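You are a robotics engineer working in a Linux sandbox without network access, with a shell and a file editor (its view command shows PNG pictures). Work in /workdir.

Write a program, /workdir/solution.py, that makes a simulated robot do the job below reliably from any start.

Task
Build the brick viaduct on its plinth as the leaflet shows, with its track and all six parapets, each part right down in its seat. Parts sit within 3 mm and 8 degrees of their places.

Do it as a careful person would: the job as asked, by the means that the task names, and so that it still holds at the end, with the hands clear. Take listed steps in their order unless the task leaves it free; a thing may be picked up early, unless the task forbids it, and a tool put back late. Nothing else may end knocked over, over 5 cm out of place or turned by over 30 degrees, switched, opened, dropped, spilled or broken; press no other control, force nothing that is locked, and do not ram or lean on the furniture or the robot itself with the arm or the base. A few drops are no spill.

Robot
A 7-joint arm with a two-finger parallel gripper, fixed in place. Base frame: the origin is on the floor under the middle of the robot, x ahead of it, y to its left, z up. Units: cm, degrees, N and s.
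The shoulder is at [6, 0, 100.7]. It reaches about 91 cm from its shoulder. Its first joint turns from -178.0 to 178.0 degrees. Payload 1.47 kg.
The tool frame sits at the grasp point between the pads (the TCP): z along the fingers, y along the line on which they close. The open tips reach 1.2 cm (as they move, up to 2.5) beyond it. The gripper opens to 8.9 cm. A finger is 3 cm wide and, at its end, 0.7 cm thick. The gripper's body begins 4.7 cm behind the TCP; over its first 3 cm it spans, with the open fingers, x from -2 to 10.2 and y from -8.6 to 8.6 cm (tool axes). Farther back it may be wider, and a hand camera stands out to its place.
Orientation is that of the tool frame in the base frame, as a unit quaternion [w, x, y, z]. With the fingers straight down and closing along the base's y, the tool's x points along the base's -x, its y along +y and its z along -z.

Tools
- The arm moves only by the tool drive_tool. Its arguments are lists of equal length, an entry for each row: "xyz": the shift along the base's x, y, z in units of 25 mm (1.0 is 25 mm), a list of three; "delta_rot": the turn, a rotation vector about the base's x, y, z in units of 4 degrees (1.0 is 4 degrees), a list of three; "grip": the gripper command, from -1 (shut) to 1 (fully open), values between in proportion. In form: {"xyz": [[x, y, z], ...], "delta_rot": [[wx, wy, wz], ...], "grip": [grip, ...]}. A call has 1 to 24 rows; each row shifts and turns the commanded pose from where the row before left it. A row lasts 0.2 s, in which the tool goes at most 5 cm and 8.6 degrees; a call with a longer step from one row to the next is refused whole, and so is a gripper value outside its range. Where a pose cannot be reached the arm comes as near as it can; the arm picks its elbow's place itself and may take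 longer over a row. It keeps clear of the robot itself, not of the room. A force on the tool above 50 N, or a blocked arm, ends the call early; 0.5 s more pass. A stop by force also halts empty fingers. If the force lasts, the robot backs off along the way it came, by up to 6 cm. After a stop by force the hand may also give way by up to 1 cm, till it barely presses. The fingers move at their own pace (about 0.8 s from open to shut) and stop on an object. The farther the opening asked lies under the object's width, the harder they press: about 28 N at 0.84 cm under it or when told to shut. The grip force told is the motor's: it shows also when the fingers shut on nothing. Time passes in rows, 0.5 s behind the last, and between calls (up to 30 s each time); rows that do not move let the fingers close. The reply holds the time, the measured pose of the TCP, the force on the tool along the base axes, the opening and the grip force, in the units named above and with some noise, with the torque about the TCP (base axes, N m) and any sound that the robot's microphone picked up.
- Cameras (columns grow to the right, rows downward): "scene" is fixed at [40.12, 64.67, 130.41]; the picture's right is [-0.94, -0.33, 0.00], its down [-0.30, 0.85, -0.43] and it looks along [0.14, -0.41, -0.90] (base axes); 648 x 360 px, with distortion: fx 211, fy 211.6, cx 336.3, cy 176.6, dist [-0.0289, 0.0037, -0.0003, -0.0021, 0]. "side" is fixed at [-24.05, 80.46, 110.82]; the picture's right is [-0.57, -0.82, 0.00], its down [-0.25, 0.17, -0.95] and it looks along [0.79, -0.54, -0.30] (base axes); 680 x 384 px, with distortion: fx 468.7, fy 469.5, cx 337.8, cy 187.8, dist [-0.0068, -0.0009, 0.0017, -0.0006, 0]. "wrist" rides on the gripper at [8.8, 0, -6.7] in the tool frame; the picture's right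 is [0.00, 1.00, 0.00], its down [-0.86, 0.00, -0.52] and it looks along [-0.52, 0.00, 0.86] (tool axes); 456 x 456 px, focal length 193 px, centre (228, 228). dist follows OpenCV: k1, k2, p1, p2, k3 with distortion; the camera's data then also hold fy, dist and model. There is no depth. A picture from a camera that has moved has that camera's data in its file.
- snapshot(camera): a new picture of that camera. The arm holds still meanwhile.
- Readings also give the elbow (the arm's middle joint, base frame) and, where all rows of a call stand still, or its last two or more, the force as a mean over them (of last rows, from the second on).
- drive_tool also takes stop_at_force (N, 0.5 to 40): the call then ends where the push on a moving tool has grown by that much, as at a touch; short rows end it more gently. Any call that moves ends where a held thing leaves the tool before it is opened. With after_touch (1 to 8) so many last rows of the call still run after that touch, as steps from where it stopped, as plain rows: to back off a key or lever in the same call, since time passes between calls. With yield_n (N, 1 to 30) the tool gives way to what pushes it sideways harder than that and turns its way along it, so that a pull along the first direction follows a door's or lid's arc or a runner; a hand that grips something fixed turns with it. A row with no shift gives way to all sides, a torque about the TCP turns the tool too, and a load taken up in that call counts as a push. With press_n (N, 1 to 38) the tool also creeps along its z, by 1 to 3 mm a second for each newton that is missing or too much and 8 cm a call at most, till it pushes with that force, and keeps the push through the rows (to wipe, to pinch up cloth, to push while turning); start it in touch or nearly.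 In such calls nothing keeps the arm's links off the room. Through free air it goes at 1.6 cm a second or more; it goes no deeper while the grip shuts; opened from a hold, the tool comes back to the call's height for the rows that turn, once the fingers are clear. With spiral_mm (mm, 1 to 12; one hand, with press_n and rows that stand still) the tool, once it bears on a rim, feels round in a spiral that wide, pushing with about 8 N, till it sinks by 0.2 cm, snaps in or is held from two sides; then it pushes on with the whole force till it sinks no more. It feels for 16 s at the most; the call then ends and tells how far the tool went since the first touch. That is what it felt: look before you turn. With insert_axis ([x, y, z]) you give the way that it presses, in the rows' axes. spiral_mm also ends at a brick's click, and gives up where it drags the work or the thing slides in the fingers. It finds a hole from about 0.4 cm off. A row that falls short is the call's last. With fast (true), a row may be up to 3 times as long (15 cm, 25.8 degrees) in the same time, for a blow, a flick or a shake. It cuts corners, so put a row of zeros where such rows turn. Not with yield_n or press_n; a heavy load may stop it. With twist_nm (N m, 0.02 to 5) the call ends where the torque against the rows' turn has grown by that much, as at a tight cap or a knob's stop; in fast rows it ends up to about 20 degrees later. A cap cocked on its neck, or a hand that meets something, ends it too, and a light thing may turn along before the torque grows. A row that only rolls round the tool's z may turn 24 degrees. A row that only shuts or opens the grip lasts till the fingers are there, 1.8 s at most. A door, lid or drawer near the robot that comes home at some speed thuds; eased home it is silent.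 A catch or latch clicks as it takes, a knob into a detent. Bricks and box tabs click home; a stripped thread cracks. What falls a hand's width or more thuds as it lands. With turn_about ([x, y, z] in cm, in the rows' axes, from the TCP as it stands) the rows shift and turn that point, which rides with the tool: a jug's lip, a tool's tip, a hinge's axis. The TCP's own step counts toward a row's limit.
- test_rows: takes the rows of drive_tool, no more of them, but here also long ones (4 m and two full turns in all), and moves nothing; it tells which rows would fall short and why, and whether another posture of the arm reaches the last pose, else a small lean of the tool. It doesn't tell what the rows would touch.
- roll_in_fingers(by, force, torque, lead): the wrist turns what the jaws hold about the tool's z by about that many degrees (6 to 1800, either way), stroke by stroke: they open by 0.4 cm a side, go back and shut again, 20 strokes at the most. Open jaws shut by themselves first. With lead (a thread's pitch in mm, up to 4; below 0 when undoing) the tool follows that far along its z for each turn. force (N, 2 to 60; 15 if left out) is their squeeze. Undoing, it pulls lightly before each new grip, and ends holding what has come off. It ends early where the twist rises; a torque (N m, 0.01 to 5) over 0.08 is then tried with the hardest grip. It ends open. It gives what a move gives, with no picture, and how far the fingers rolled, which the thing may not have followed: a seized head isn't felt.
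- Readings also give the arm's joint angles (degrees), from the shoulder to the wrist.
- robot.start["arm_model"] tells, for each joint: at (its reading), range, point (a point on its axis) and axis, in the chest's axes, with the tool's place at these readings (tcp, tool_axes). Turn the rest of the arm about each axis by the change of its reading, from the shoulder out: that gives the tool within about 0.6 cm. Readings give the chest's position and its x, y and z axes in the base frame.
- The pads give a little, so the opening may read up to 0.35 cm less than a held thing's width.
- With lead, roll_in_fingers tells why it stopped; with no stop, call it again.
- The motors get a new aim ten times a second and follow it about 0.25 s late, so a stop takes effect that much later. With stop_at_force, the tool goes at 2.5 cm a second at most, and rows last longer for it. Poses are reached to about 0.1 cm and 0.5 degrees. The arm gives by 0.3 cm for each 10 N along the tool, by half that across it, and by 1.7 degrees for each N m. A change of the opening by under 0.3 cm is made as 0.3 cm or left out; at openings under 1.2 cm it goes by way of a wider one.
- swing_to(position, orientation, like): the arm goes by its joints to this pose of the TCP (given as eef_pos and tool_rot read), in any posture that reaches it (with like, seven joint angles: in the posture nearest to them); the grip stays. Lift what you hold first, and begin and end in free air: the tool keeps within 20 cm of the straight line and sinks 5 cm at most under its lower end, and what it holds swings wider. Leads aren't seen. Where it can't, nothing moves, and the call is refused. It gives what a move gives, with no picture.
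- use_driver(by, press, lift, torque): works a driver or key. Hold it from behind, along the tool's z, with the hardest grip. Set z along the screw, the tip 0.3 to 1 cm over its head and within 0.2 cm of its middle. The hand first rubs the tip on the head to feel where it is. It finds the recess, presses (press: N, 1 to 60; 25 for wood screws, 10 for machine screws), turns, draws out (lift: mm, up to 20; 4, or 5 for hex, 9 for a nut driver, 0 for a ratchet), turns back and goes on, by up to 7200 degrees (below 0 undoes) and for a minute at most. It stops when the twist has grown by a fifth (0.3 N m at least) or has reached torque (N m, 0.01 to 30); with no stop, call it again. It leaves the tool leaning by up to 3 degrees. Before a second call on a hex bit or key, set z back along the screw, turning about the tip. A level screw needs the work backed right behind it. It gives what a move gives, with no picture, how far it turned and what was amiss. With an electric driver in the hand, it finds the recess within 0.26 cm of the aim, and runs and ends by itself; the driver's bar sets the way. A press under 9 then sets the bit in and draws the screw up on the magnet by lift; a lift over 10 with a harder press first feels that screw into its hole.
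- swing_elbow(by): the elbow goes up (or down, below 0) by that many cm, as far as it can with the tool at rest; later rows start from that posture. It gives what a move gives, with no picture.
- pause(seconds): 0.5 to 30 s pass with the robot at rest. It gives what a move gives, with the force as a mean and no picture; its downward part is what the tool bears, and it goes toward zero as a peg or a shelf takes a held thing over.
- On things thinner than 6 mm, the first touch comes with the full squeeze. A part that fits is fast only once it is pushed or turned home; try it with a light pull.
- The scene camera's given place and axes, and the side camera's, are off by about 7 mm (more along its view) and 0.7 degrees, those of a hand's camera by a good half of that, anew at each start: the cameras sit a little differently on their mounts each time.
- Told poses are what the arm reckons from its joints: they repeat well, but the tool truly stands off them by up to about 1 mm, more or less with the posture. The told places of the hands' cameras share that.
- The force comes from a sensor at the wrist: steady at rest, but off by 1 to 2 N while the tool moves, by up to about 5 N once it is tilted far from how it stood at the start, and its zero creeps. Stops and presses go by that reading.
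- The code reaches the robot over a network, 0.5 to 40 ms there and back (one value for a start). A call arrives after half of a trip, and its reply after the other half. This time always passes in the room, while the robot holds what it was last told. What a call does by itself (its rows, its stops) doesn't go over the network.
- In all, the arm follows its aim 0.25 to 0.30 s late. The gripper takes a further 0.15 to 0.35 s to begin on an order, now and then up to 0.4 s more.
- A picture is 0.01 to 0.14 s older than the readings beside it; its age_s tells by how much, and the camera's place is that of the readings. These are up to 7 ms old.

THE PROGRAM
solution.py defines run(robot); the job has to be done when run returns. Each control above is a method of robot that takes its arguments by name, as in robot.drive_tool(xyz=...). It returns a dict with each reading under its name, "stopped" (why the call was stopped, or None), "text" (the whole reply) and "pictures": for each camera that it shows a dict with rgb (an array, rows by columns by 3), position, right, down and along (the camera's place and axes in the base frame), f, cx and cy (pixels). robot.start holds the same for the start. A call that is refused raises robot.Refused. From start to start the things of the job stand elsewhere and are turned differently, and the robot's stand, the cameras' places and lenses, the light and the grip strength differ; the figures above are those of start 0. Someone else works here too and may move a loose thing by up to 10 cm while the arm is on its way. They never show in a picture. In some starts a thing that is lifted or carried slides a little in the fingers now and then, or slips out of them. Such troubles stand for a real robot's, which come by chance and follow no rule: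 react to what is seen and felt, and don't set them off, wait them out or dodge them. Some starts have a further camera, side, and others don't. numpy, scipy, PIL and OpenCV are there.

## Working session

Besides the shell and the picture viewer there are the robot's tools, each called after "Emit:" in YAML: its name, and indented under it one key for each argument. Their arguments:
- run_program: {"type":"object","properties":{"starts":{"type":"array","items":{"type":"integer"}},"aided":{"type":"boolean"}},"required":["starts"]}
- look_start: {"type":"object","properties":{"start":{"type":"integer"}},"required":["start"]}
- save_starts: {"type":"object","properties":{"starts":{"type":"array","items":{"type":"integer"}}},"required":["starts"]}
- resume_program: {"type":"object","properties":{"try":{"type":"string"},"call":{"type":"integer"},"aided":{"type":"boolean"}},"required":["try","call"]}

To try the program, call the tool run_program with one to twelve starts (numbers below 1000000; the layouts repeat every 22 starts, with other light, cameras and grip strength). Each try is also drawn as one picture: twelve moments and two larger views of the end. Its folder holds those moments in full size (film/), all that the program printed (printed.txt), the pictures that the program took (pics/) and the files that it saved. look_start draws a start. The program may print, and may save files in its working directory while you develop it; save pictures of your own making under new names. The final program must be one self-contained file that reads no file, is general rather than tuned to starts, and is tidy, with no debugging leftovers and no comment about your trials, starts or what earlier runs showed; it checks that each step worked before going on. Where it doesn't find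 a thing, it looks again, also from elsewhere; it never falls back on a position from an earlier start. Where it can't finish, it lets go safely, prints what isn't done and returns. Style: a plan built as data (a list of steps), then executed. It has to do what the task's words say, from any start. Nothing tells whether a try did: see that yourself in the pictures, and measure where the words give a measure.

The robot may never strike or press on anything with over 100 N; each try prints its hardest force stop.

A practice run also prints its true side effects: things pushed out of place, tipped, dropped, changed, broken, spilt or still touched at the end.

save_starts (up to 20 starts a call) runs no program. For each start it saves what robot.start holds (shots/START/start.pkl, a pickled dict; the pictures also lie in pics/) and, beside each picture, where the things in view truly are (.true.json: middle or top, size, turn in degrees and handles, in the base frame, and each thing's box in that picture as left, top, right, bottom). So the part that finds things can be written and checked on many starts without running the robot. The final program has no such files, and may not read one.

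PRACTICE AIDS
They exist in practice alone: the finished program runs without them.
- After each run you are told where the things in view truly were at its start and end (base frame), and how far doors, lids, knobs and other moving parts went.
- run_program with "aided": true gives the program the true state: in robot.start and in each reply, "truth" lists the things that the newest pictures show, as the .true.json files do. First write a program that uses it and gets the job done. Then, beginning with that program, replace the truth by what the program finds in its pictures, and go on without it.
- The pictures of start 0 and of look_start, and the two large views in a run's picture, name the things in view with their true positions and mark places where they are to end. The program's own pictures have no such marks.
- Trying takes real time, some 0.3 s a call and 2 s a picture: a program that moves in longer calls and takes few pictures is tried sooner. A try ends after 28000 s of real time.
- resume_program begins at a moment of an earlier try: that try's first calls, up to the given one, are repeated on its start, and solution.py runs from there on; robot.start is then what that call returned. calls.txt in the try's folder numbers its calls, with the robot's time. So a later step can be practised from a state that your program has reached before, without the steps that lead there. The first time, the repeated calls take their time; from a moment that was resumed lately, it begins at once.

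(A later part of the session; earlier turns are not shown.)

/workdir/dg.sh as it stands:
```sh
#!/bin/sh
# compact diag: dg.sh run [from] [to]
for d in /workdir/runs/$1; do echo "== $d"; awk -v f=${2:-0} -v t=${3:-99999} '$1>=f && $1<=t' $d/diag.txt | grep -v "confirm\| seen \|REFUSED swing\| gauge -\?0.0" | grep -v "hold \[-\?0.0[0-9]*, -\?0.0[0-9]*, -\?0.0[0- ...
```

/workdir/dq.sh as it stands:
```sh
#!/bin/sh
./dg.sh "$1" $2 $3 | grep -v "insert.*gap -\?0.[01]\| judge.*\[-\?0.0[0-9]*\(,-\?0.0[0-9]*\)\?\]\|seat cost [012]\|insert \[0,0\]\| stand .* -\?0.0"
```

View /workdir/v/m.png

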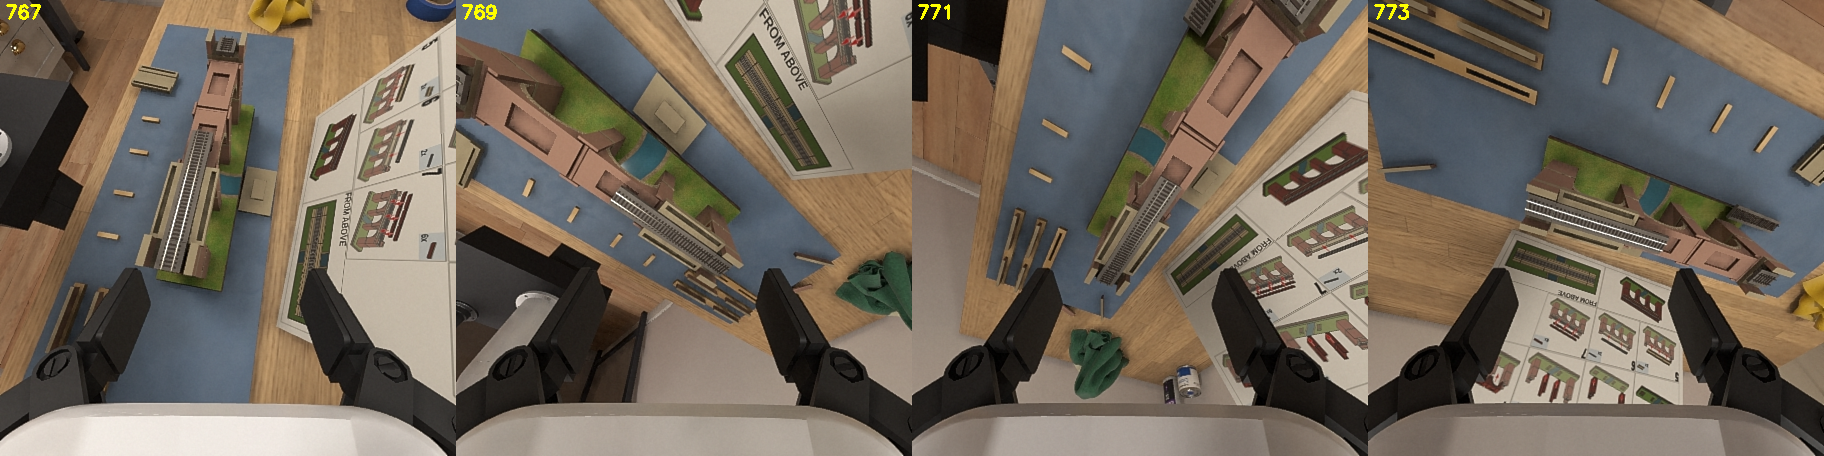

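```bash
cd /workdir; ./dq.sh 027_start110 | head -75
```

```text
== /workdir/runs/027_start110
 49 116 gauge -inf
 60 138 FLIP track
 60 138 !! flipped
 85 178 FLIP parapet
 85 178 !! flipped
 219 384 P arc(30.9,4.09,2.40 y6 t0) seat cost 3.0 w4.0 o5.8 t32>32 sq1
 254 440 P arc(43.3,-1.80,1.75 y58 t9) arc(-33.00,5.50,2.40 y60 t0) cost 3.3 w4.0 o5.8 t35>44 sq1
 265 456 STOP stopped in row 2: the held thing left the tool; the commanded pose is now the measured one
 265 456 !! the arch has left the fingers
 275 468 P arc(43.1,-2.23,1.73 y56 t9) arc(-33.00,5.50,2.40 y150 t0) cost 3.2 w4.0 o5.8 t23>32 sq1
 388 640 P dec(-44.9,-13.02,-0.26 y85 t14) dec(-36.00,-12.00,0.95 y70 t14) cost 12.8 w7.0 o8.8 t45>45 sq0
 396 652 !! the fingers missed the deck
 408 670 P dec(-45.4,-12.95,-0.26 y108 t11) seat cost 3.8 w5.6 o7.4 t12>10 sq1
 416 682 STOP stopped in row 4: the held thing left the tool; the commanded pose is now the measured one
 416 682 !! the deck has left the fingers
 426 695 P dec(-45.1,-12.70,-0.20 y106 t12) seat cost 3.2 w5.6 o6.8 t14>10 sq1
 464 750 DROP on deck [-1.9 0.9 -0.3 -3.5]
 464 750 !! the track has left the fingers
 475 765 P tra(-8.8,0.55,13.93 y8 t3) drag [2.1,-1.1] t0
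 491 791 P tra(-8.1,0.17,13.90 y7 t10) drag [1.4,-0.6] t0
 507 814 P tra(-8.0,0.16,13.86 y7 t7) drag [1.3,-0.6] t0
 523 837 P tra(-8.0,0.12,13.90 y7 t7) drag [1.3,-0.6] t0
 539 862 P tra(-7.8,0.03,13.86 y6 t9) seat cost 8.2 w2.5 o3.7 t9>0 sq1
 542 868 sight [0.01,0.02,-0.0] 0.47 e[0.0,0.01,0.07] t11
 578 918 P tra(2.7,-9.55,0.40 y-0 t180) tra(-33.00,-12.00,6.73 y-180 t90) cost 6.2 w2.5 o4.3 t20>70 sq1
 624 991 DROP on deck [ 2.1 -0.7 -0. 0.2]
 624 991 !! the track has left the fingers
 635 1007 P tra(8.8,-0.66,13.96 y1 t3) drag [-2.0,0.8] t0
 651 1033 P tra(7.7,-0.16,13.98 y1 t10) drag [-0.9,0.3] t0
 667 1056 P tra(7.1,0.03,13.89 y2 t9) drag [-0.3,0.2] t0
 683 1080 P tra(6.8,0.15,13.92 y2 t8) drag [-0.0,-0.3] t0
 699 1103 P tra(6.8,0.04,13.96 y3 t7) seat cost 7.8 w2.5 o4.3 t7>0 sq1
 705 1116 !! the fingers missed the track
 716 1134 P tra(6.8,0.06,13.86 y3 t5) drag [0.0,-0.3] t0
 732 1159 P tra(6.8,-0.09,13.71 y3 t3) drag [-0.0,0.4] t0
 757 1202 judge tra(6.7,0.16,13.30 y3 t0) 0 [0.15,-0.24] e[-0.11,-0.02,0.01] t8
 757 1202 !! the right track is not right in its seat
 768 1217 P tra(6.7,0.18,13.76 y4 t4) drag [0.1,-0.4] t0
 784 1245 P tra(6.7,0.02,13.86 y4 t4) drag [0.0,0.3] t0
 805 1279 rub 0.16
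 812 1293 judge tra(6.7,0.07,13.30 y3 t0) 0 [0.16,-0.22] e[-0.03,-0.03,0.01] t8
 812 1293 !! the right track is not right in its seat
 829 1322 !! the fingers missed the track
 849 1357 judge tra(6.8,0.24,13.30 y2 t0) 0 [-0.06,-inf] e[0.0,0.07,0.11] t3
 849 1357 !! the right track is not right in its seat
 860 1372 P tra(6.7,0.18,13.54 y1 t8) drag [0.1,-0.2] t0
 885 1417 judge tra(6.6,0.13,13.30 y2 t0) 0 [-0.04,-0.36] e[-0.14,0.09,0.11] t3
 885 1417 !! the right track is not right in its seat
 896 1432 P tra(6.8,0.05,13.34 y0 t5) drag [-0.0,-0.1] t0
 921 1476 judge tra(6.6,0.09,13.30 y2 t0) 0 [-0.04,-inf] e[-0.15,0.05,0.11] t3
 921 1476 !! the right track is not right in its seat
 932 1493 P tra(6.7,0.04,13.27 y1 t3) drag [0.0,0.1] t0
 968 1548 insert [0,1] gap 0.42 seat [0.04,-0.01]
 973 1553 insert [0,2] gap 0.41 seat [0.02,-0.01]
 978 1558 insert [0,3] gap 0.4 seat [0.01,0.0]
 983 1564 insert [0,4] gap 0.4 seat [0.02,0.0]
 989 1571 insert [0,5] gap 0.41 seat [-0.0,0.01]
 995 1577 insert [0,6] gap 0.44 seat [0.0,-0.02]
1000 1582 insert [0,7] gap 0.4 seat [0.02,0.02]
1005 1588 insert [0,8] gap 0.44 seat [0.04,0.0]
1006 1588 !! the far left parapet does not go into its seat
1011 1595 STOP stopped in row 7: the held thing left the tool; the commanded pose is now the measured one
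1011 1595 !! the parapet has left the fingers
1076 1693 P par(27.9,-6.69,0.85 y174 t0) seat cost 3.3 w0.6 o2.4 t10>10 sq1
1102 1731 judge par(9.0,2.24,13.60 y180 t0) 0 [-inf,-inf] 
1102 1731 !! the far right parapet is not right in its seat
1113 1748 P par(9.0,2.25,13.22 y-0 t6) drag [-7.4,7.4] t12
1133 1787 P par(44.8,-12.80,-0.35 y95 t0) seat cost 5.4 w0.6 o1.8 t20>20 sq1
1159 1832 judge par(9.1,2.38,13.60 y1 t0) 0 [-inf,-inf] e[-0.02,-0.06,0.51] t0
1159 1832 !! the far right parapet is not right in its seat
1170 1847 P par(9.1,2.31,13.19 y1 t2) drag [-13.0,7.5] t12
1197 1897 MISSING ['parapet']
1205 1920 judge par(9.0,2.34,13.60 y-0 t0) 0 [-inf,-inf] 
1215 1939 MISSING ['parapet']
```

```bash
cd /workdir; ls; wc -l src/*.py; cat src/a_geom.py src/b_kit.py src/c_hand.py
```

```text
__pycache__
big.py
cal.pkl
col.pkl
dev.py
devrun.py
dg.sh
dq.sh
ed.py
exp1.py
exp2.py
exp3.py
exp4.py
kin.py
lay.py
m
m1.py
m2.py
m3.py
meas.py
mk.sh
mont.py
n
o1.txt
o2.txt
pics
prof
q1.py
q10.py
q11.py
q12.py
q13.py
q14.py
q15.py
q16.py
q17.py
q18.py
q19.py
q2.py
q20.py
q21.py
q22.py
q3.py
q4.py
q5.py
q6.py
q7.py
q8.py
q9.py
reg.py
rr.py
runs
shots
solution.py
src
src_v1
src_v2
src_v3
src_v4
src_v5
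start0
t1.py
t10.py
t11.py
t12.py
t13.py
t14.py
t2.py
t3.py
t4.py
t5.py
t6.py
t7.py
t8.py
t9.py
tr.py
v
via.py
   124 src/a_geom.py
   165 src/b_kit.py
    35 src/c_hand.py
   242 src/d_view.py
   332 src/e_find.py
   246 src/f_arm.py
   149 src/g_world.py
   432 src/h_plan.py
   405 src/i_build.py
  2130 total
"""Builds the brick viaduct: finds each part, turns it upright if need be, seats it, checks it.

Lengths are in cm. A pose is a 4x4 matrix in the base frame. The "site" is the frame of the kit's
board: its origin lies on the board under the plinth's middle, x runs along the viaduct, y away
from the robot and z up. A part's frame has its origin in the middle of its foot.
"""
import contextlib
import functools
import itertools
from collections import Counter, namedtuple

import cv2
import numpy as np
from scipy.spatial.transform import Rotation

cv2.setNumThreads(1)
RANDOM = np.random.default_rng(0)

# ------------------------------------------------------------------------------------ geometry

X, Y, Z = np.eye(3)
CORNERS = np.array(list(itertools.product((0, 1), repeat=3)))


def frame(rotation=np.eye(3), position=(0, 0, 0)):
    pose = np.eye(4)
    pose[:3, :3], pose[:3, 3] = rotation, position
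    return pose


def shift(*offset):
    return frame(position=np.ravel(offset))


def spin(axis, degrees=1.0):
    return frame(cv2.Rodrigues(np.radians(np.asarray(axis, float) * degrees))[0])


def invert(pose):
    return frame(pose[:3, :3].T, -pose[:3, 3] @ pose[:3, :3])


def apply(pose, points):
    return points @ pose[:3, :3].T + pose[:3, 3]


def about(point, motion):
    """The motion, carried out about a point instead of the origin."""
    return shift(point) @ motion @ shift(-np.asarray(point))


def unit(vector):
    return vector / (np.linalg.norm(vector, axis=-1, keepdims=True) + 1e-12)


def turn_between(start, end):
    """The rotation vector, in degrees, that takes one pose's orientation to the other's."""
    return np.degrees(Rotation.from_matrix(end[:3, :3] @ start[:3, :3].T).as_rotvec())


def tilt_of(direction):
    return np.degrees(np.arccos(np.clip(direction[2], -1, 1)))


def aligning(source, target):
    """The least turn that takes one direction to another."""
    axis = np.cross(source, target)
    return spin(unit(axis), np.degrees(np.arctan2(np.linalg.norm(axis), source @ target)))


def box_corners(boxes):
    return boxes[..., :1, :] + CORNERS * (boxes[..., 1:, :] - boxes[..., :1, :])


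def within(boxes, points):
    return ((points[:, None] > boxes[:, 0]) & (points[:, None] < boxes[:, 1])).all(2)


def hidden(boxes, points, eye):
    """Which of the points the boxes hide from the eye."""
    ray = eye - points
    ray[np.abs(ray) < 1e-9] = 1e-9
    enter, leave = 0.0, 1.0
    for axis in range(3):
        low, high = ((boxes[:, side, axis, None] - points[:, axis]) / ray[:, axis] for side in (0, 1))
        enter = np.maximum(enter, np.minimum(low, high))
        leave = np.minimum(leave, np.maximum(low, high))
    return (leave > enter).any(0)


def solids(boxes, poses):
    """Boxes put at poses, as rows of middle, half sizes and the three axes."""
    poses = np.reshape(poses, (-1, 4, 4))
    rows = np.empty((len(poses), len(boxes), 5, 3))
    rows[:, :, 0] = np.einsum("pij,bj->pbi", poses[:, :3, :3], boxes.mean(1)) + poses[:, None, :3, 3]
    rows[:, :, 1] = (boxes[:, 1] - boxes[:, 0]) / 2
    rows[:, :, 2:] = poses[:, None, :3, :3].transpose(0, 1, 3, 2)
    return rows.reshape(-1, 5, 3)


def clearance(these, those, enough=3.0):
    """The least gap between two sets of solids, by separating axes; below zero they overlap."""
    def bounds(rows, margin):
        extent = np.einsum("na,nai->in", rows[:, 1], np.abs(rows[:, 2:])) + margin
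        return np.ascontiguousarray([rows[:, 0].T - extent, rows[:, 0].T + extent])

    def gap_along(axes):
        gap = np.abs(axes @ (a[:, 0] - b[:, 0])[..., None])
        for rows in (a, b):
            gap -= np.abs(axes @ rows[:, 2:].transpose(0, 2, 1)) @ rows[:, 1, :, None]
        return gap[..., 0]

    (low, high), (other_low, other_high) = bounds(these, enough)[..., None], bounds(those, 0)[:, :, None]
    i, j = np.nonzero(((low < other_high) & (high > other_low)).all(0))
    a, b = these[i], those[j]
    gaps = gap_along(np.concatenate([a[:, 2:], b[:, 2:]], 1)).max(1)
    a, b, gaps = (rows[gaps < enough] for rows in (a, b, gaps))
    if not len(gaps):
        return enough
    crossed = np.cross(a[:, 2:, None], b[:, None, 2:]).reshape(-1, 9, 3)
    skew = np.where(np.linalg.norm(crossed, axis=2) > 1e-3, gap_along(unit(crossed)), -np.inf)
    return min(enough, np.maximum(gaps, skew.max(1)).min())


# ------------------------------------------------------------------------------------- the kit

BOARD, GRAVEL, BRICK, STONE, TABLE, WOOD, GRASS = range(7)
BOARD_THICKNESS = 1.2
BOARD_X, BOARD_Y = (-43.0, 43.0), (-20.5, 11.5)
TABLE_FRONT = -25.0


def block(x, y, z, material=BRICK):
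    """One box; a single number stands for a span from minus to plus that much."""
    spans = [sorted(span) if np.ndim(span) else (-span, span) for span in (x, y, z)]
    return [(np.transpose(spans), material)]


def pair(x, y, z, material=BRICK):
    """A box and its mirror image across y = 0."""
    return block(x, y, z, material) + block(x, np.negative(y), z, material)


def holed(length, width, z, holes, material):
    """A slab with holes, each given as (x of its middle, half length, half width)."""
    blocks, start = [], -length
    for middle, half, wide in holes:
        blocks += block((start, middle - half), width, z, material)
        blocks += pair((middle - half, middle + half), (wide, width), z, material)
        start = middle + half
    return blocks + block((start, length), width, z, material)


class Shape:
    """A union of boxes, with sample points along its edges and on its skin."""

    def __init__(self, blocks, step=0.4):
        self.boxes = np.array([box for box, _ in blocks], float)
        self.materials = np.array([material for _, material in blocks])
        self.hull = np.array([self.boxes[:, 0].min(0), self.boxes[:, 1].max(0)])
        self.middle, self.size = self.hull.mean(0), self.hull[1] - self.hull[0]
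        self.corners, self.face = box_corners(self.boxes).reshape(-1, 3), self.size.prod() / self.size.min()
        self.step, self.edges = step, self._edge_samples(step)
        self.skin, self.fine_skin = self._skin_samples(600), self._skin_samples(6000)

    def material_at(self, points):
        hits = within(self.boxes, points)
        return np.where(hits.any(1), self.materials[hits.argmax(1)], -1)

    def _edge_samples(self, step):
        """Rows of point, direction and the way out of the body."""
        rows = []
        for (low, high), axis in itertools.product(self.boxes, range(3)):
            along, first, second = np.roll(np.eye(3), -axis, 0)
            count = max(1, round((high - low)[axis] / step))
            share = (np.arange(count)[:, None] + 0.5) / count * along
            points = low + (high - low) * np.vstack([share + c for c in CORNERS if not c[axis]])
            quarters = np.array([first + second, first - second, -first - second, second - first])
            around = np.array([self.material_at(points + 0.004 * q) for q in quarters]).T
            filled = (around >= 0).sum(1)
            seam = (filled == 2) & (np.where(around >= 0, around, GRASS).min(1) < around.max(1))
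            out = unit((around < 0) @ quarters)
            rows.append(np.stack([points, 0 * points + along, out], 1)[(filled % 2 == 1) | seam])
        rows = np.concatenate(rows)
        return rows[np.unique(rows[:, :2].round(2).reshape(-1, 6), axis=0, return_index=True)[1]]

    def _skin_samples(self, tries):
        """Points, normals, materials, and the area that each point stands for."""
        sizes = self.boxes[:, 1] - self.boxes[:, 0]
        areas = (sizes.prod(1, keepdims=True) / sizes).ravel()
        box, axis = np.divmod(np.searchsorted(np.cumsum(areas), (np.arange(tries) + 0.5) / tries * areas.sum()), 3)
        share = (np.arange(tries)[:, None] * (0.8191725, 0.6710436, 0.5497005) + 0.5) % 1
        side = np.arange(tries) % 2
        share[np.arange(tries), axis] = side
        points, normals = self.boxes[box, 0] + share * sizes[box], np.eye(3)[axis] * (2 * side[:, None] - 1)
        outer = self.material_at(points + 0.004 * normals) < 0
        return points[outer], normals[outer], self.materials[box][outer], 2 * areas.sum() / tries


def arch_shape(length=4.14, width=2.0, radius=3.62):
    steps = radius * np.sin(np.radians(np.linspace(0, 65, 7)))
    blocks = holed(length, width, (4.35, 4.8), [(0, 2.0, 1.18)], BRICK) + block(length, width, (steps[-1], 4.35))
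    for low, high in zip(steps, steps[1:]):
        for side in (-1, 1):
            blocks += block((side * np.sqrt(radius ** 2 - low ** 2), side * length), width, (low, high))
    shape = Shape(blocks)
    x, y, z = shape.edges[:, 0].T
    stepped = (z > 0.01) & (z < 4.0) & (np.abs(x) < length - 0.01)
    vault = [[(radius * np.cos(a), side * width, radius * np.sin(a)), (-np.sin(a), 0, np.cos(a)),
              unit(np.array([-np.cos(a), side, -np.sin(a)]))]
             for a in np.linspace(0.1, np.pi - 0.1, 26) for side in (-1, 1)]
    shape.edges = np.concatenate([shape.edges[~stepped], vault])
    return shape


SHAPES = {
    "abutment": Shape(
        block(2.0, 2.45, (0, 6.15)) + block((-2.0, 1.15), 2.45, (6.15, 10.9))
        + pair((1.15, 2.0), (2.1, 2.45), (6.15, 10.9)) + block((-2.0, 0.85), 2.45, (10.9, 11.5), STONE)
        + block((-2.0, 0.85), 1.25, (11.5, 12.0), GRAVEL) + pair((-2.0, 0.85), (0.44, 0.56), (12.0, 12.27), GRAVEL)
        + pair((-2.0, 0.85), (2.0, 2.6), (11.5, 12.88))
        + pair((-2.0, 0.85), (2.0, 2.6), (12.88, 12.9), STONE), 0.5),
    "pier": Shape(
        block(1.0, 2.45, (0, 6.15)) + pair(1.0, (2.08, 2.45), (6.15, 10.9)) + block(0.25, 2.08, (6.15, 10.9)), 0.5),
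    "arch": arch_shape(),
    "deck": Shape(
        block(1.95, 1.1, (0, 0.4), STONE) + block(4.46, 2.8, (0.4, 0.8), STONE)
        + block(4.46, 1.3, (0.8, 0.95), STONE)
        + pair(4.46, (1.3, 2.03), (0.8, 1.2), STONE) + pair(4.46, (2.57, 2.8), (0.8, 1.2), STONE)
        + pair((4.0, 4.46), (2.03, 2.57), (0.8, 1.2), STONE) + pair((-4.0, -4.46), (2.03, 2.57), (0.8, 1.2), STONE)),
    "track": Shape(block(6.73, 1.25, (0, 0.57), GRAVEL) + pair(6.73, (0.44, 0.56), (0.57, 0.8), GRAVEL)),
    "parapet": Shape(
        block(4.0, 0.25, (0, 0.4)) + block(4.39, 0.29, (0.4, 1.68)) + block(4.39, 0.29, (1.68, 1.7), STONE), 0.3),
}

SOCKETS = [(-14.5, 2.02, 2.46), (-4.5, 1.02, 2.46), (4.5, 1.02, 2.46), (14.5, 2.02, 2.46)]
LAWN = Shape(holed(17.8, 5.0, (1.4, 2.2), SOCKETS, GRASS), 0.6)
PLINTH = Shape(holed(17.8, 5.0, (1.4, 2.2), SOCKETS, GRASS) + block(18.0, 5.2, (0, 1.4)), 0.6)
RACK = Shape(holed(10.8, 0.8, (0, 0.7), [(-5.9, 4.05, 0.3), (5.9, 4.05, 0.3)], WOOD))
STAND = Shape(block(0.4, 1.8, (0, 0.7), WOOD))
BOARD_TILES = Shape([tile for xs in itertools.pairwise(np.linspace(*BOARD_X, 9))
                     for ys in itertools.pairwise(np.linspace(*BOARD_Y, 4))
                     for tile in block(xs, ys, (-0.01, 0), BOARD)], 5)
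LEAFLET = Shape(block(22, (0, 12), (0, 34)), 5)


class Body:
    """A shape at a pose."""

    def __init__(self, shape, pose, kind=None):
        self.shape, self.pose, self.kind = shape, pose, kind

    def at(self, pose):
        return Body(self.shape, pose, self.kind)

    @property
    def middle(self):
        return apply(self.pose, self.shape.middle)

    @property
    def bottom(self):
        return apply(self.pose, self.shape.corners)[:, 2].min()

    def hull(self):
        return solids(self.shape.hull[None], self.pose)

    def solids(self):
        return solids(self.shape.boxes, self.pose)

    def ways_round(self):
        """The poses in which a part looks and fits the same."""
        return [self] if self.kind == "abutment" else [self, self.at(self.pose @ spin(Z, 180))]

    def distance(self, other):
        """How far the same corner of two poses lies apart at most."""
        corners = box_corners(self.shape.hull)
        return np.linalg.norm(apply(self.pose, corners) - apply(other.pose, corners), axis=1).max()


def part(kind, pose):
    return Body(SHAPES[kind], pose, kind)


def fixtures(site):
    """What is fast to the board: the parapet racks, the track stands and the plinth."""
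    return ([Body(RACK, site @ shift(31.5, y, 0)) for y in (-9, -13, -17)]
            + [Body(STAND, site @ shift(x, -15.5, 0)) for x in (-12.5, -4.5, 4.5, 12.5)] + [Body(PLINTH, site)])


# ------------------------------------------------------------------------------------ the hand

OPEN = 8.89
CAMERA_MOUNT = frame(np.array([(0, 1, 0), (-0.8557, 0, -0.5174), (-0.5174, 0, 0.8557)]).T, (8.66, 0, -6.76))


def tip_reach(opening):
    """How far the finger tips stand beyond the TCP; the linkage swings them out as they shut."""
    return np.sqrt(5.5 ** 2 - (opening / 2 - 0.9) ** 2) - 3.0


def finger_boxes(opening, shut=None):
    """The fingers and their links, or the room they sweep between two openings."""
    shut = opening if shut is None else shut
    inner, outer, tip, root = shut / 2, opening / 2, tip_reach(shut), tip_reach(opening)
    knuckle = 5.3 + 0.49 * opening - 0.0125 * opening ** 2
    blocks = (pair(1.5, (inner, outer + 0.78), (root - 1.0, tip))
              + pair(1.5, (inner, outer + 1.15), (root - 3.0, tip - 1.0))
              + pair(1.6, (inner, outer + 2.6), (root - 4.4, root - 3.0))
              + pair(1.6, (0, outer + 3.7), (root - 5.4, root - 4.4))
              + pair(1.2, (0, knuckle), (-8.6, root - 5.4)))
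    return np.array([box for box, _ in blocks])


PALM_BOXES = np.array([box for box, _ in
                       block(2.6, 5.3, (-7.7, -4.7)) + block(3.9, 5.4, (-15, -7.7))
                       + block((0, 10.4), 1.6, (-11.5, -4.7)) + block((-5.2, 0), 2.2, (-12.7, -8.1))
                       + block(4.8, 6.5, (-30, -15))])


@functools.cache
def hand_boxes(opening, shut=None):
    return np.concatenate([finger_boxes(opening, shut), PALM_BOXES])
```

```bash
cd /workdir; cat src/f_arm.py
```

```text
# ------------------------------------------------------------------------------------- the arm

class Setback(Exception):
    """Something went otherwise than planned; it names the body, if any, that needs a fresh look."""

    def __init__(self, message, body=None):
        super().__init__(message)
        self.body = body


class Arm:
    """The arm's kinematics, with the elbow up and in the arm's plane."""
    DRIVEN = [0, 1, 3, 4, 5, 6]

    def __init__(self, start):
        model, chest = start["arm_model"], frame(np.transpose(start["chest axes"]), start["chest position"])
        self.zero, self.limits = np.array(model["at"]), np.array(model["range"]) + (5, -5)
        self.limits[3] = 42, 158
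        self.points, self.axes = apply(chest, np.array(model["point"])), np.array(model["axis"]) @ chest[:3, :3].T
        self.tool = chest @ frame(np.transpose(model["tool_axes"]), model["tcp"])

    def forward(self, angles):
        """The tool's pose, and each joint's place and axis."""
        pose, points, axes = np.eye(4), np.empty((7, 3)), np.empty((7, 3))
        for joint, (point, axis, angle) in enumerate(zip(self.points, self.axes, angles - self.zero)):
            points[joint], axes[joint] = apply(pose, point), pose[:3, :3] @ axis
            turn = spin(axis, angle)
            turn[:3, 3] = point - turn[:3, :3] @ point
            pose = pose @ turn
        return pose @ self.tool, points, axes

    def solve(self, pose, near=None):
        """Joint angles for the pose, or None."""
        if near is None:
            x, y = (pose[:3, 3] - 25 * pose[:3, 2] - self.points[0])[:2]
            angles = np.array([np.degrees(np.arctan2(y, x)), 10, 0, 100, 0, 70, 0])
            tool, _, axes = self.forward(angles)
            angles[6] = turn_between(aligning(tool[:3, 2], pose[:3, 2]) @ tool, pose) @ pose[:3, 2] * (axes[6] @ tool[:3, 2])
        else:
            angles = np.array(near, float)
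        for _ in range(25):
            tool, points, axes = self.forward(angles)
            error = np.r_[pose[:3, 3] - tool[:3, 3], 30 * cv2.Rodrigues(pose[:3, :3] @ tool[:3, :3].T)[0][:, 0]]
            if np.abs(error).max() < 0.03:
                angles[6] = (angles[6] + 180) % 360 - 180 if near is None else angles[6]
                return angles if ((angles > self.limits[:, 0]) & (angles < self.limits[:, 1])).all() else None
            moves = np.hstack([np.cross(axes, tool[:3, 3] - points), 30 * axes])[self.DRIVEN]
            step = np.degrees(moves @ np.linalg.solve(moves.T @ moves + np.eye(6), error))
            angles[self.DRIVEN] += step * min(1, 25 / np.abs(step).max())
            angles[3] = min(angles[3], self.limits[3, 1] + 1)
            if angles[3] < self.limits[3, 0] - 15:
                break
        return None

    def strain(self, angles):
        """A cost for postures that are nearly stretched, folded or wound up."""
        return max(angles[3] - 145, 55 - angles[3], 20 - abs(angles[5]), abs(angles[6]) - 155, 0) / 15

    def forearm(self, angles):
        _, points, axes = self.forward(angles)
        along = points[4] - points[3]
        pose = frame(np.column_stack([np.cross(axes[3], unit(along)), axes[3], unit(along)]), points[3])
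        return solids(np.array([[(-5.5, -7, 0), (5.5, 7, np.linalg.norm(along) + 5)]]), pose)

    def rise(self, pose, angles, height):
        """Poses and angles on a way straight up to that height, drawn in where the reach ends."""
        way = [(pose, angles)]
        while pose[2, 3] < height - 0.5:
            inward = unit((self.points[0] - pose[:3, 3]) * (1, 1, 0))
            for pull in (0, 0.7, 1.5, 3, -1.5):
                above = shift(pull * inward + min(3, height - pose[2, 3]) * Z) @ pose
                if (solved := self.solve(above, angles)) is not None:
                    break
            else:
                break
            pose, angles = above, solved
            way.append((pose, angles))
        return way


def between(start, end, step=1.0):
    """Poses along the straight way from one pose to another, ends included."""
    move, turn = end[:3, 3] - start[:3, 3], turn_between(start, end)
    count = int(np.ceil(max(np.linalg.norm(move) / step, np.linalg.norm(turn) / 8, 1e-3)))
    return [shift(share * move) @ about(start[:3, 3], spin(turn, share)) @ start for share in np.linspace(0, 1, count + 1)]


class Hand:
    """Moves the hand, and keeps the commanded pose and what is held (as a body in the tool frame)."""

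    def __init__(self, robot):
        self.robot, self.arm, self.reading = robot, Arm(robot.start), robot.start
        self.aim, self.order, self.held = self.pose, OPEN, None

    @property
    def pose(self):
        return pose_of(self.reading)

    @property
    def angles(self):
        return np.array(self.reading["joint angles"])

    @property
    def load(self):
        return self.held.at(self.pose @ self.held.pose)

    def solids(self, poses):
        rows = solids(hand_boxes(self.reading["width"]), poses)
        return rows if self.held is None else np.concatenate([rows, solids(self.held.shape.boxes, poses @ self.held.pose)])

    def _note(self, reading):
        self.reading = reading
        let_slip = reading["width"] < self.order + 0.2 or "left the tool" in (reading["stopped"] or "")
        if self.held is not None and let_slip:
            lost, self.held = self.load, None
            raise Setback(f"the {lost.kind} has left the fingers", lost)

    def _rows(self, rows, **options):
        return self.robot.drive_tool(xyz=[list(move / 2.5) for move, _ in rows],
                                     delta_rot=[list(turn / 4) for _, turn in rows],
                                     grip=[2 * self.order / OPEN - 1] * len(rows), **options)

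    def drive(self, *goals, step=4.0, touch=None):
        """Goes straight from pose to pose. With touch, it ends at that force, and tells whether it did."""
        way = [self.aim]
        for goal in goals:
            way += between(way[-1], goal, step)[1:]
        for first in range(0, len(way) - 1, 24):
            leg = way[first:first + 25]
            reading = self._rows([(b[:3, 3] - a[:3, 3], turn_between(a, b)) for a, b in itertools.pairwise(leg)],
                                 **({"stop_at_force": touch} if touch else {}))
            self.aim, reached = leg[-1], pose_of(reading)
            if touch and reading["stopped"]:
                along = unit(leg[-1][:3, 3] - leg[0][:3, 3])
                self.aim = shift(along * (along @ (reached - self.aim)[:3, 3])) @ self.aim
            elif reading["stopped"] or np.linalg.norm((reached - self.aim)[:3, 3]) > 1:
                self.aim = reached
                self._note(reading)
                raise Setback("the hand fell short")
            self._note(reading)
            if reading["stopped"]:
                return True
        return False

    def nudge(self, *offset, **options):
        return self.drive(shift(*offset) @ self.aim, **options)

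    def sink_to(self, level, beyond=0.4):
        """Sinks till it touches, gently near the level where that is due; tells how much higher it was."""
        for stop, step in ((level + 1.0, 0.3), (level - beyond, 0.12)):
            if self.aim[2, 3] > stop + 0.1 and self.nudge(0, 0, stop - self.aim[2, 3], step=step, touch=2.5):
                return self.pose[2, 3] - level
        return -np.inf

    def feel(self, obstacles, beyond=0.4):
        """Sinks onto the obstacles; tells how much higher they are than thought."""
        rows, level = self.solids(self.aim), self.aim[2, 3]
        while (gap := clearance(rows, obstacles)) > 0.003:
            rows[:, 0, 2] -= gap
            level -= gap
        return self.sink_to(level, beyond)

    def wipe(self, move, force):
        """Slides along while it presses down with that force, and lifts off; tells how far it came."""
        start, count = self.pose, int(np.ceil(np.linalg.norm(move) / 0.5))
        for done in range(0, count, 24):
            if self._rows([(move / count, np.zeros(3))] * min(count - done, 24),
                          press_n=force, insert_axis=[0, 0, -1], stop_at_force=15)["stopped"]:
                break
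        self.reading = self._rows([(2.5 * Z, np.zeros(3))] * 2)
        self.aim = self.pose
        return (self.aim - start)[:3, 3] * (1, 1, 0)

    def centre_on(self, goal):
        """Goes to a pose and takes out what the arm has missed it by."""
        self.drive(goal, step=2.0)
        miss = (goal - self.pose)[:3, 3]
        if np.linalg.norm(miss[:2]) > 0.06:
            self.nudge(miss)

    def grip(self, opening):
        opening, self.held = float(np.clip(opening, 0, OPEN)), None
        if opening != self.order:
            self.order = opening
            self.reading = self._rows([(np.zeros(3), np.zeros(3))])

    def _swing(self, arc, angles):
        """Swings by the joints to the arc's end, or else follows the arc by rows."""
        x, y, z, w = Rotation.from_matrix(arc[-1][:3, :3]).as_quat()
        try:
            reading = self.robot.swing_to(position=list(arc[-1][:3, 3]), orientation=[w, x, y, z], like=list(angles))
        except self.robot.Refused:
            self.drive(*arc[1:], step=3.5)
            return
        self.aim = pose_of(reading) if reading["stopped"] else arc[-1]
        self._note(reading)
        if reading["stopped"]:
            raise Setback("a swing was stopped")

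    def travel(self, goal, obstacles):
        """Swings to a pose, rising first and sinking last no more than the obstacles need."""
        if (final := self.arm.solve(goal)) is None:
            raise Setback("a pose is out of reach")
        lowest = min(self.aim[2, 3], goal[2, 3])
        for height in lowest + np.arange(0, 37, 4):
            up, down = self.arm.rise(self.aim, self.angles, height), self.arm.rise(goal, final, height)
            start, (top, end) = up[-1][1], down[-1]
            count = int(np.abs(end - start).max() / 4) + 3
            arc = np.array([self.arm.forward(angles)[0] for angles in np.linspace(start, end, count)[:-1]] + [top])
            if clearance(self.solids(arc), obstacles) > (2.0 if count > 8 else 1.2):
                self.drive(*(pose for pose, _ in up[1:]), step=3.5)
                self._swing(arc, end)
                self._descend([pose for pose, _ in down[-2::-1]])
                return
        raise Setback("there is no free way")

    def _descend(self, way):
        """Comes down by these poses; with a load the last two gently, as it may have slid or dropped."""
        gentle = way[-2:] if self.held is not None else []
        self.drive(*way[:len(way) - len(gentle)], step=3.5)
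        if self.drive(*gentle, step=0.5, touch=6):
            raise Setback(f"the {self.held.kind} has met something on its way down", self.load)

    def look(self, mount):
        return wrist_view(self.robot.snapshot(camera="wrist")["pictures"]["wrist"], self.reading, mount)

    def viewpoint(self, target, eye, obstacles):
        """The handiest tool pose that has the camera near the eye and the target clear of the fingers."""
        inward = unit((self.arm.points[0] - eye) * (1, 1, 0))
        for offset in (0, 3 * inward, -4 * inward, 6 * inward + 2 * Z, 5 * Z, 10 * inward + 3 * Z, 15 * inward + 3 * Z):
            options = []
            for heading, tilt in itertools.product(range(0, 360, 20), (0, 12, 24, 36, 48)):
                turn = spin(Z, heading) @ spin(X, 180) @ spin(Y, tilt)
                pose = shift(eye + offset - apply(turn, CAMERA_MOUNT[:3, 3])) @ turn
                x, y, z = apply(invert(pose @ CAMERA_MOUNT), target)
                aside, below = np.degrees(np.arctan2((x, y), z))
                if abs(aside) < 22 and -30 < below < 2:
                    roll = np.linalg.norm(turn_between(self.aim, pose))
                    options.append((abs(aside) / 15 + abs(below + 12) / 15 + tilt / 40 + roll / 70, pose))
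            for _, pose in sorted(options, key=lambda option: option[0]):
                if clearance(self.solids(pose), obstacles) > 2.2 and (angles := self.arm.solve(pose)) is not None:
                    if self.arm.strain(angles) < 0.8:
                        return pose
        return None
```

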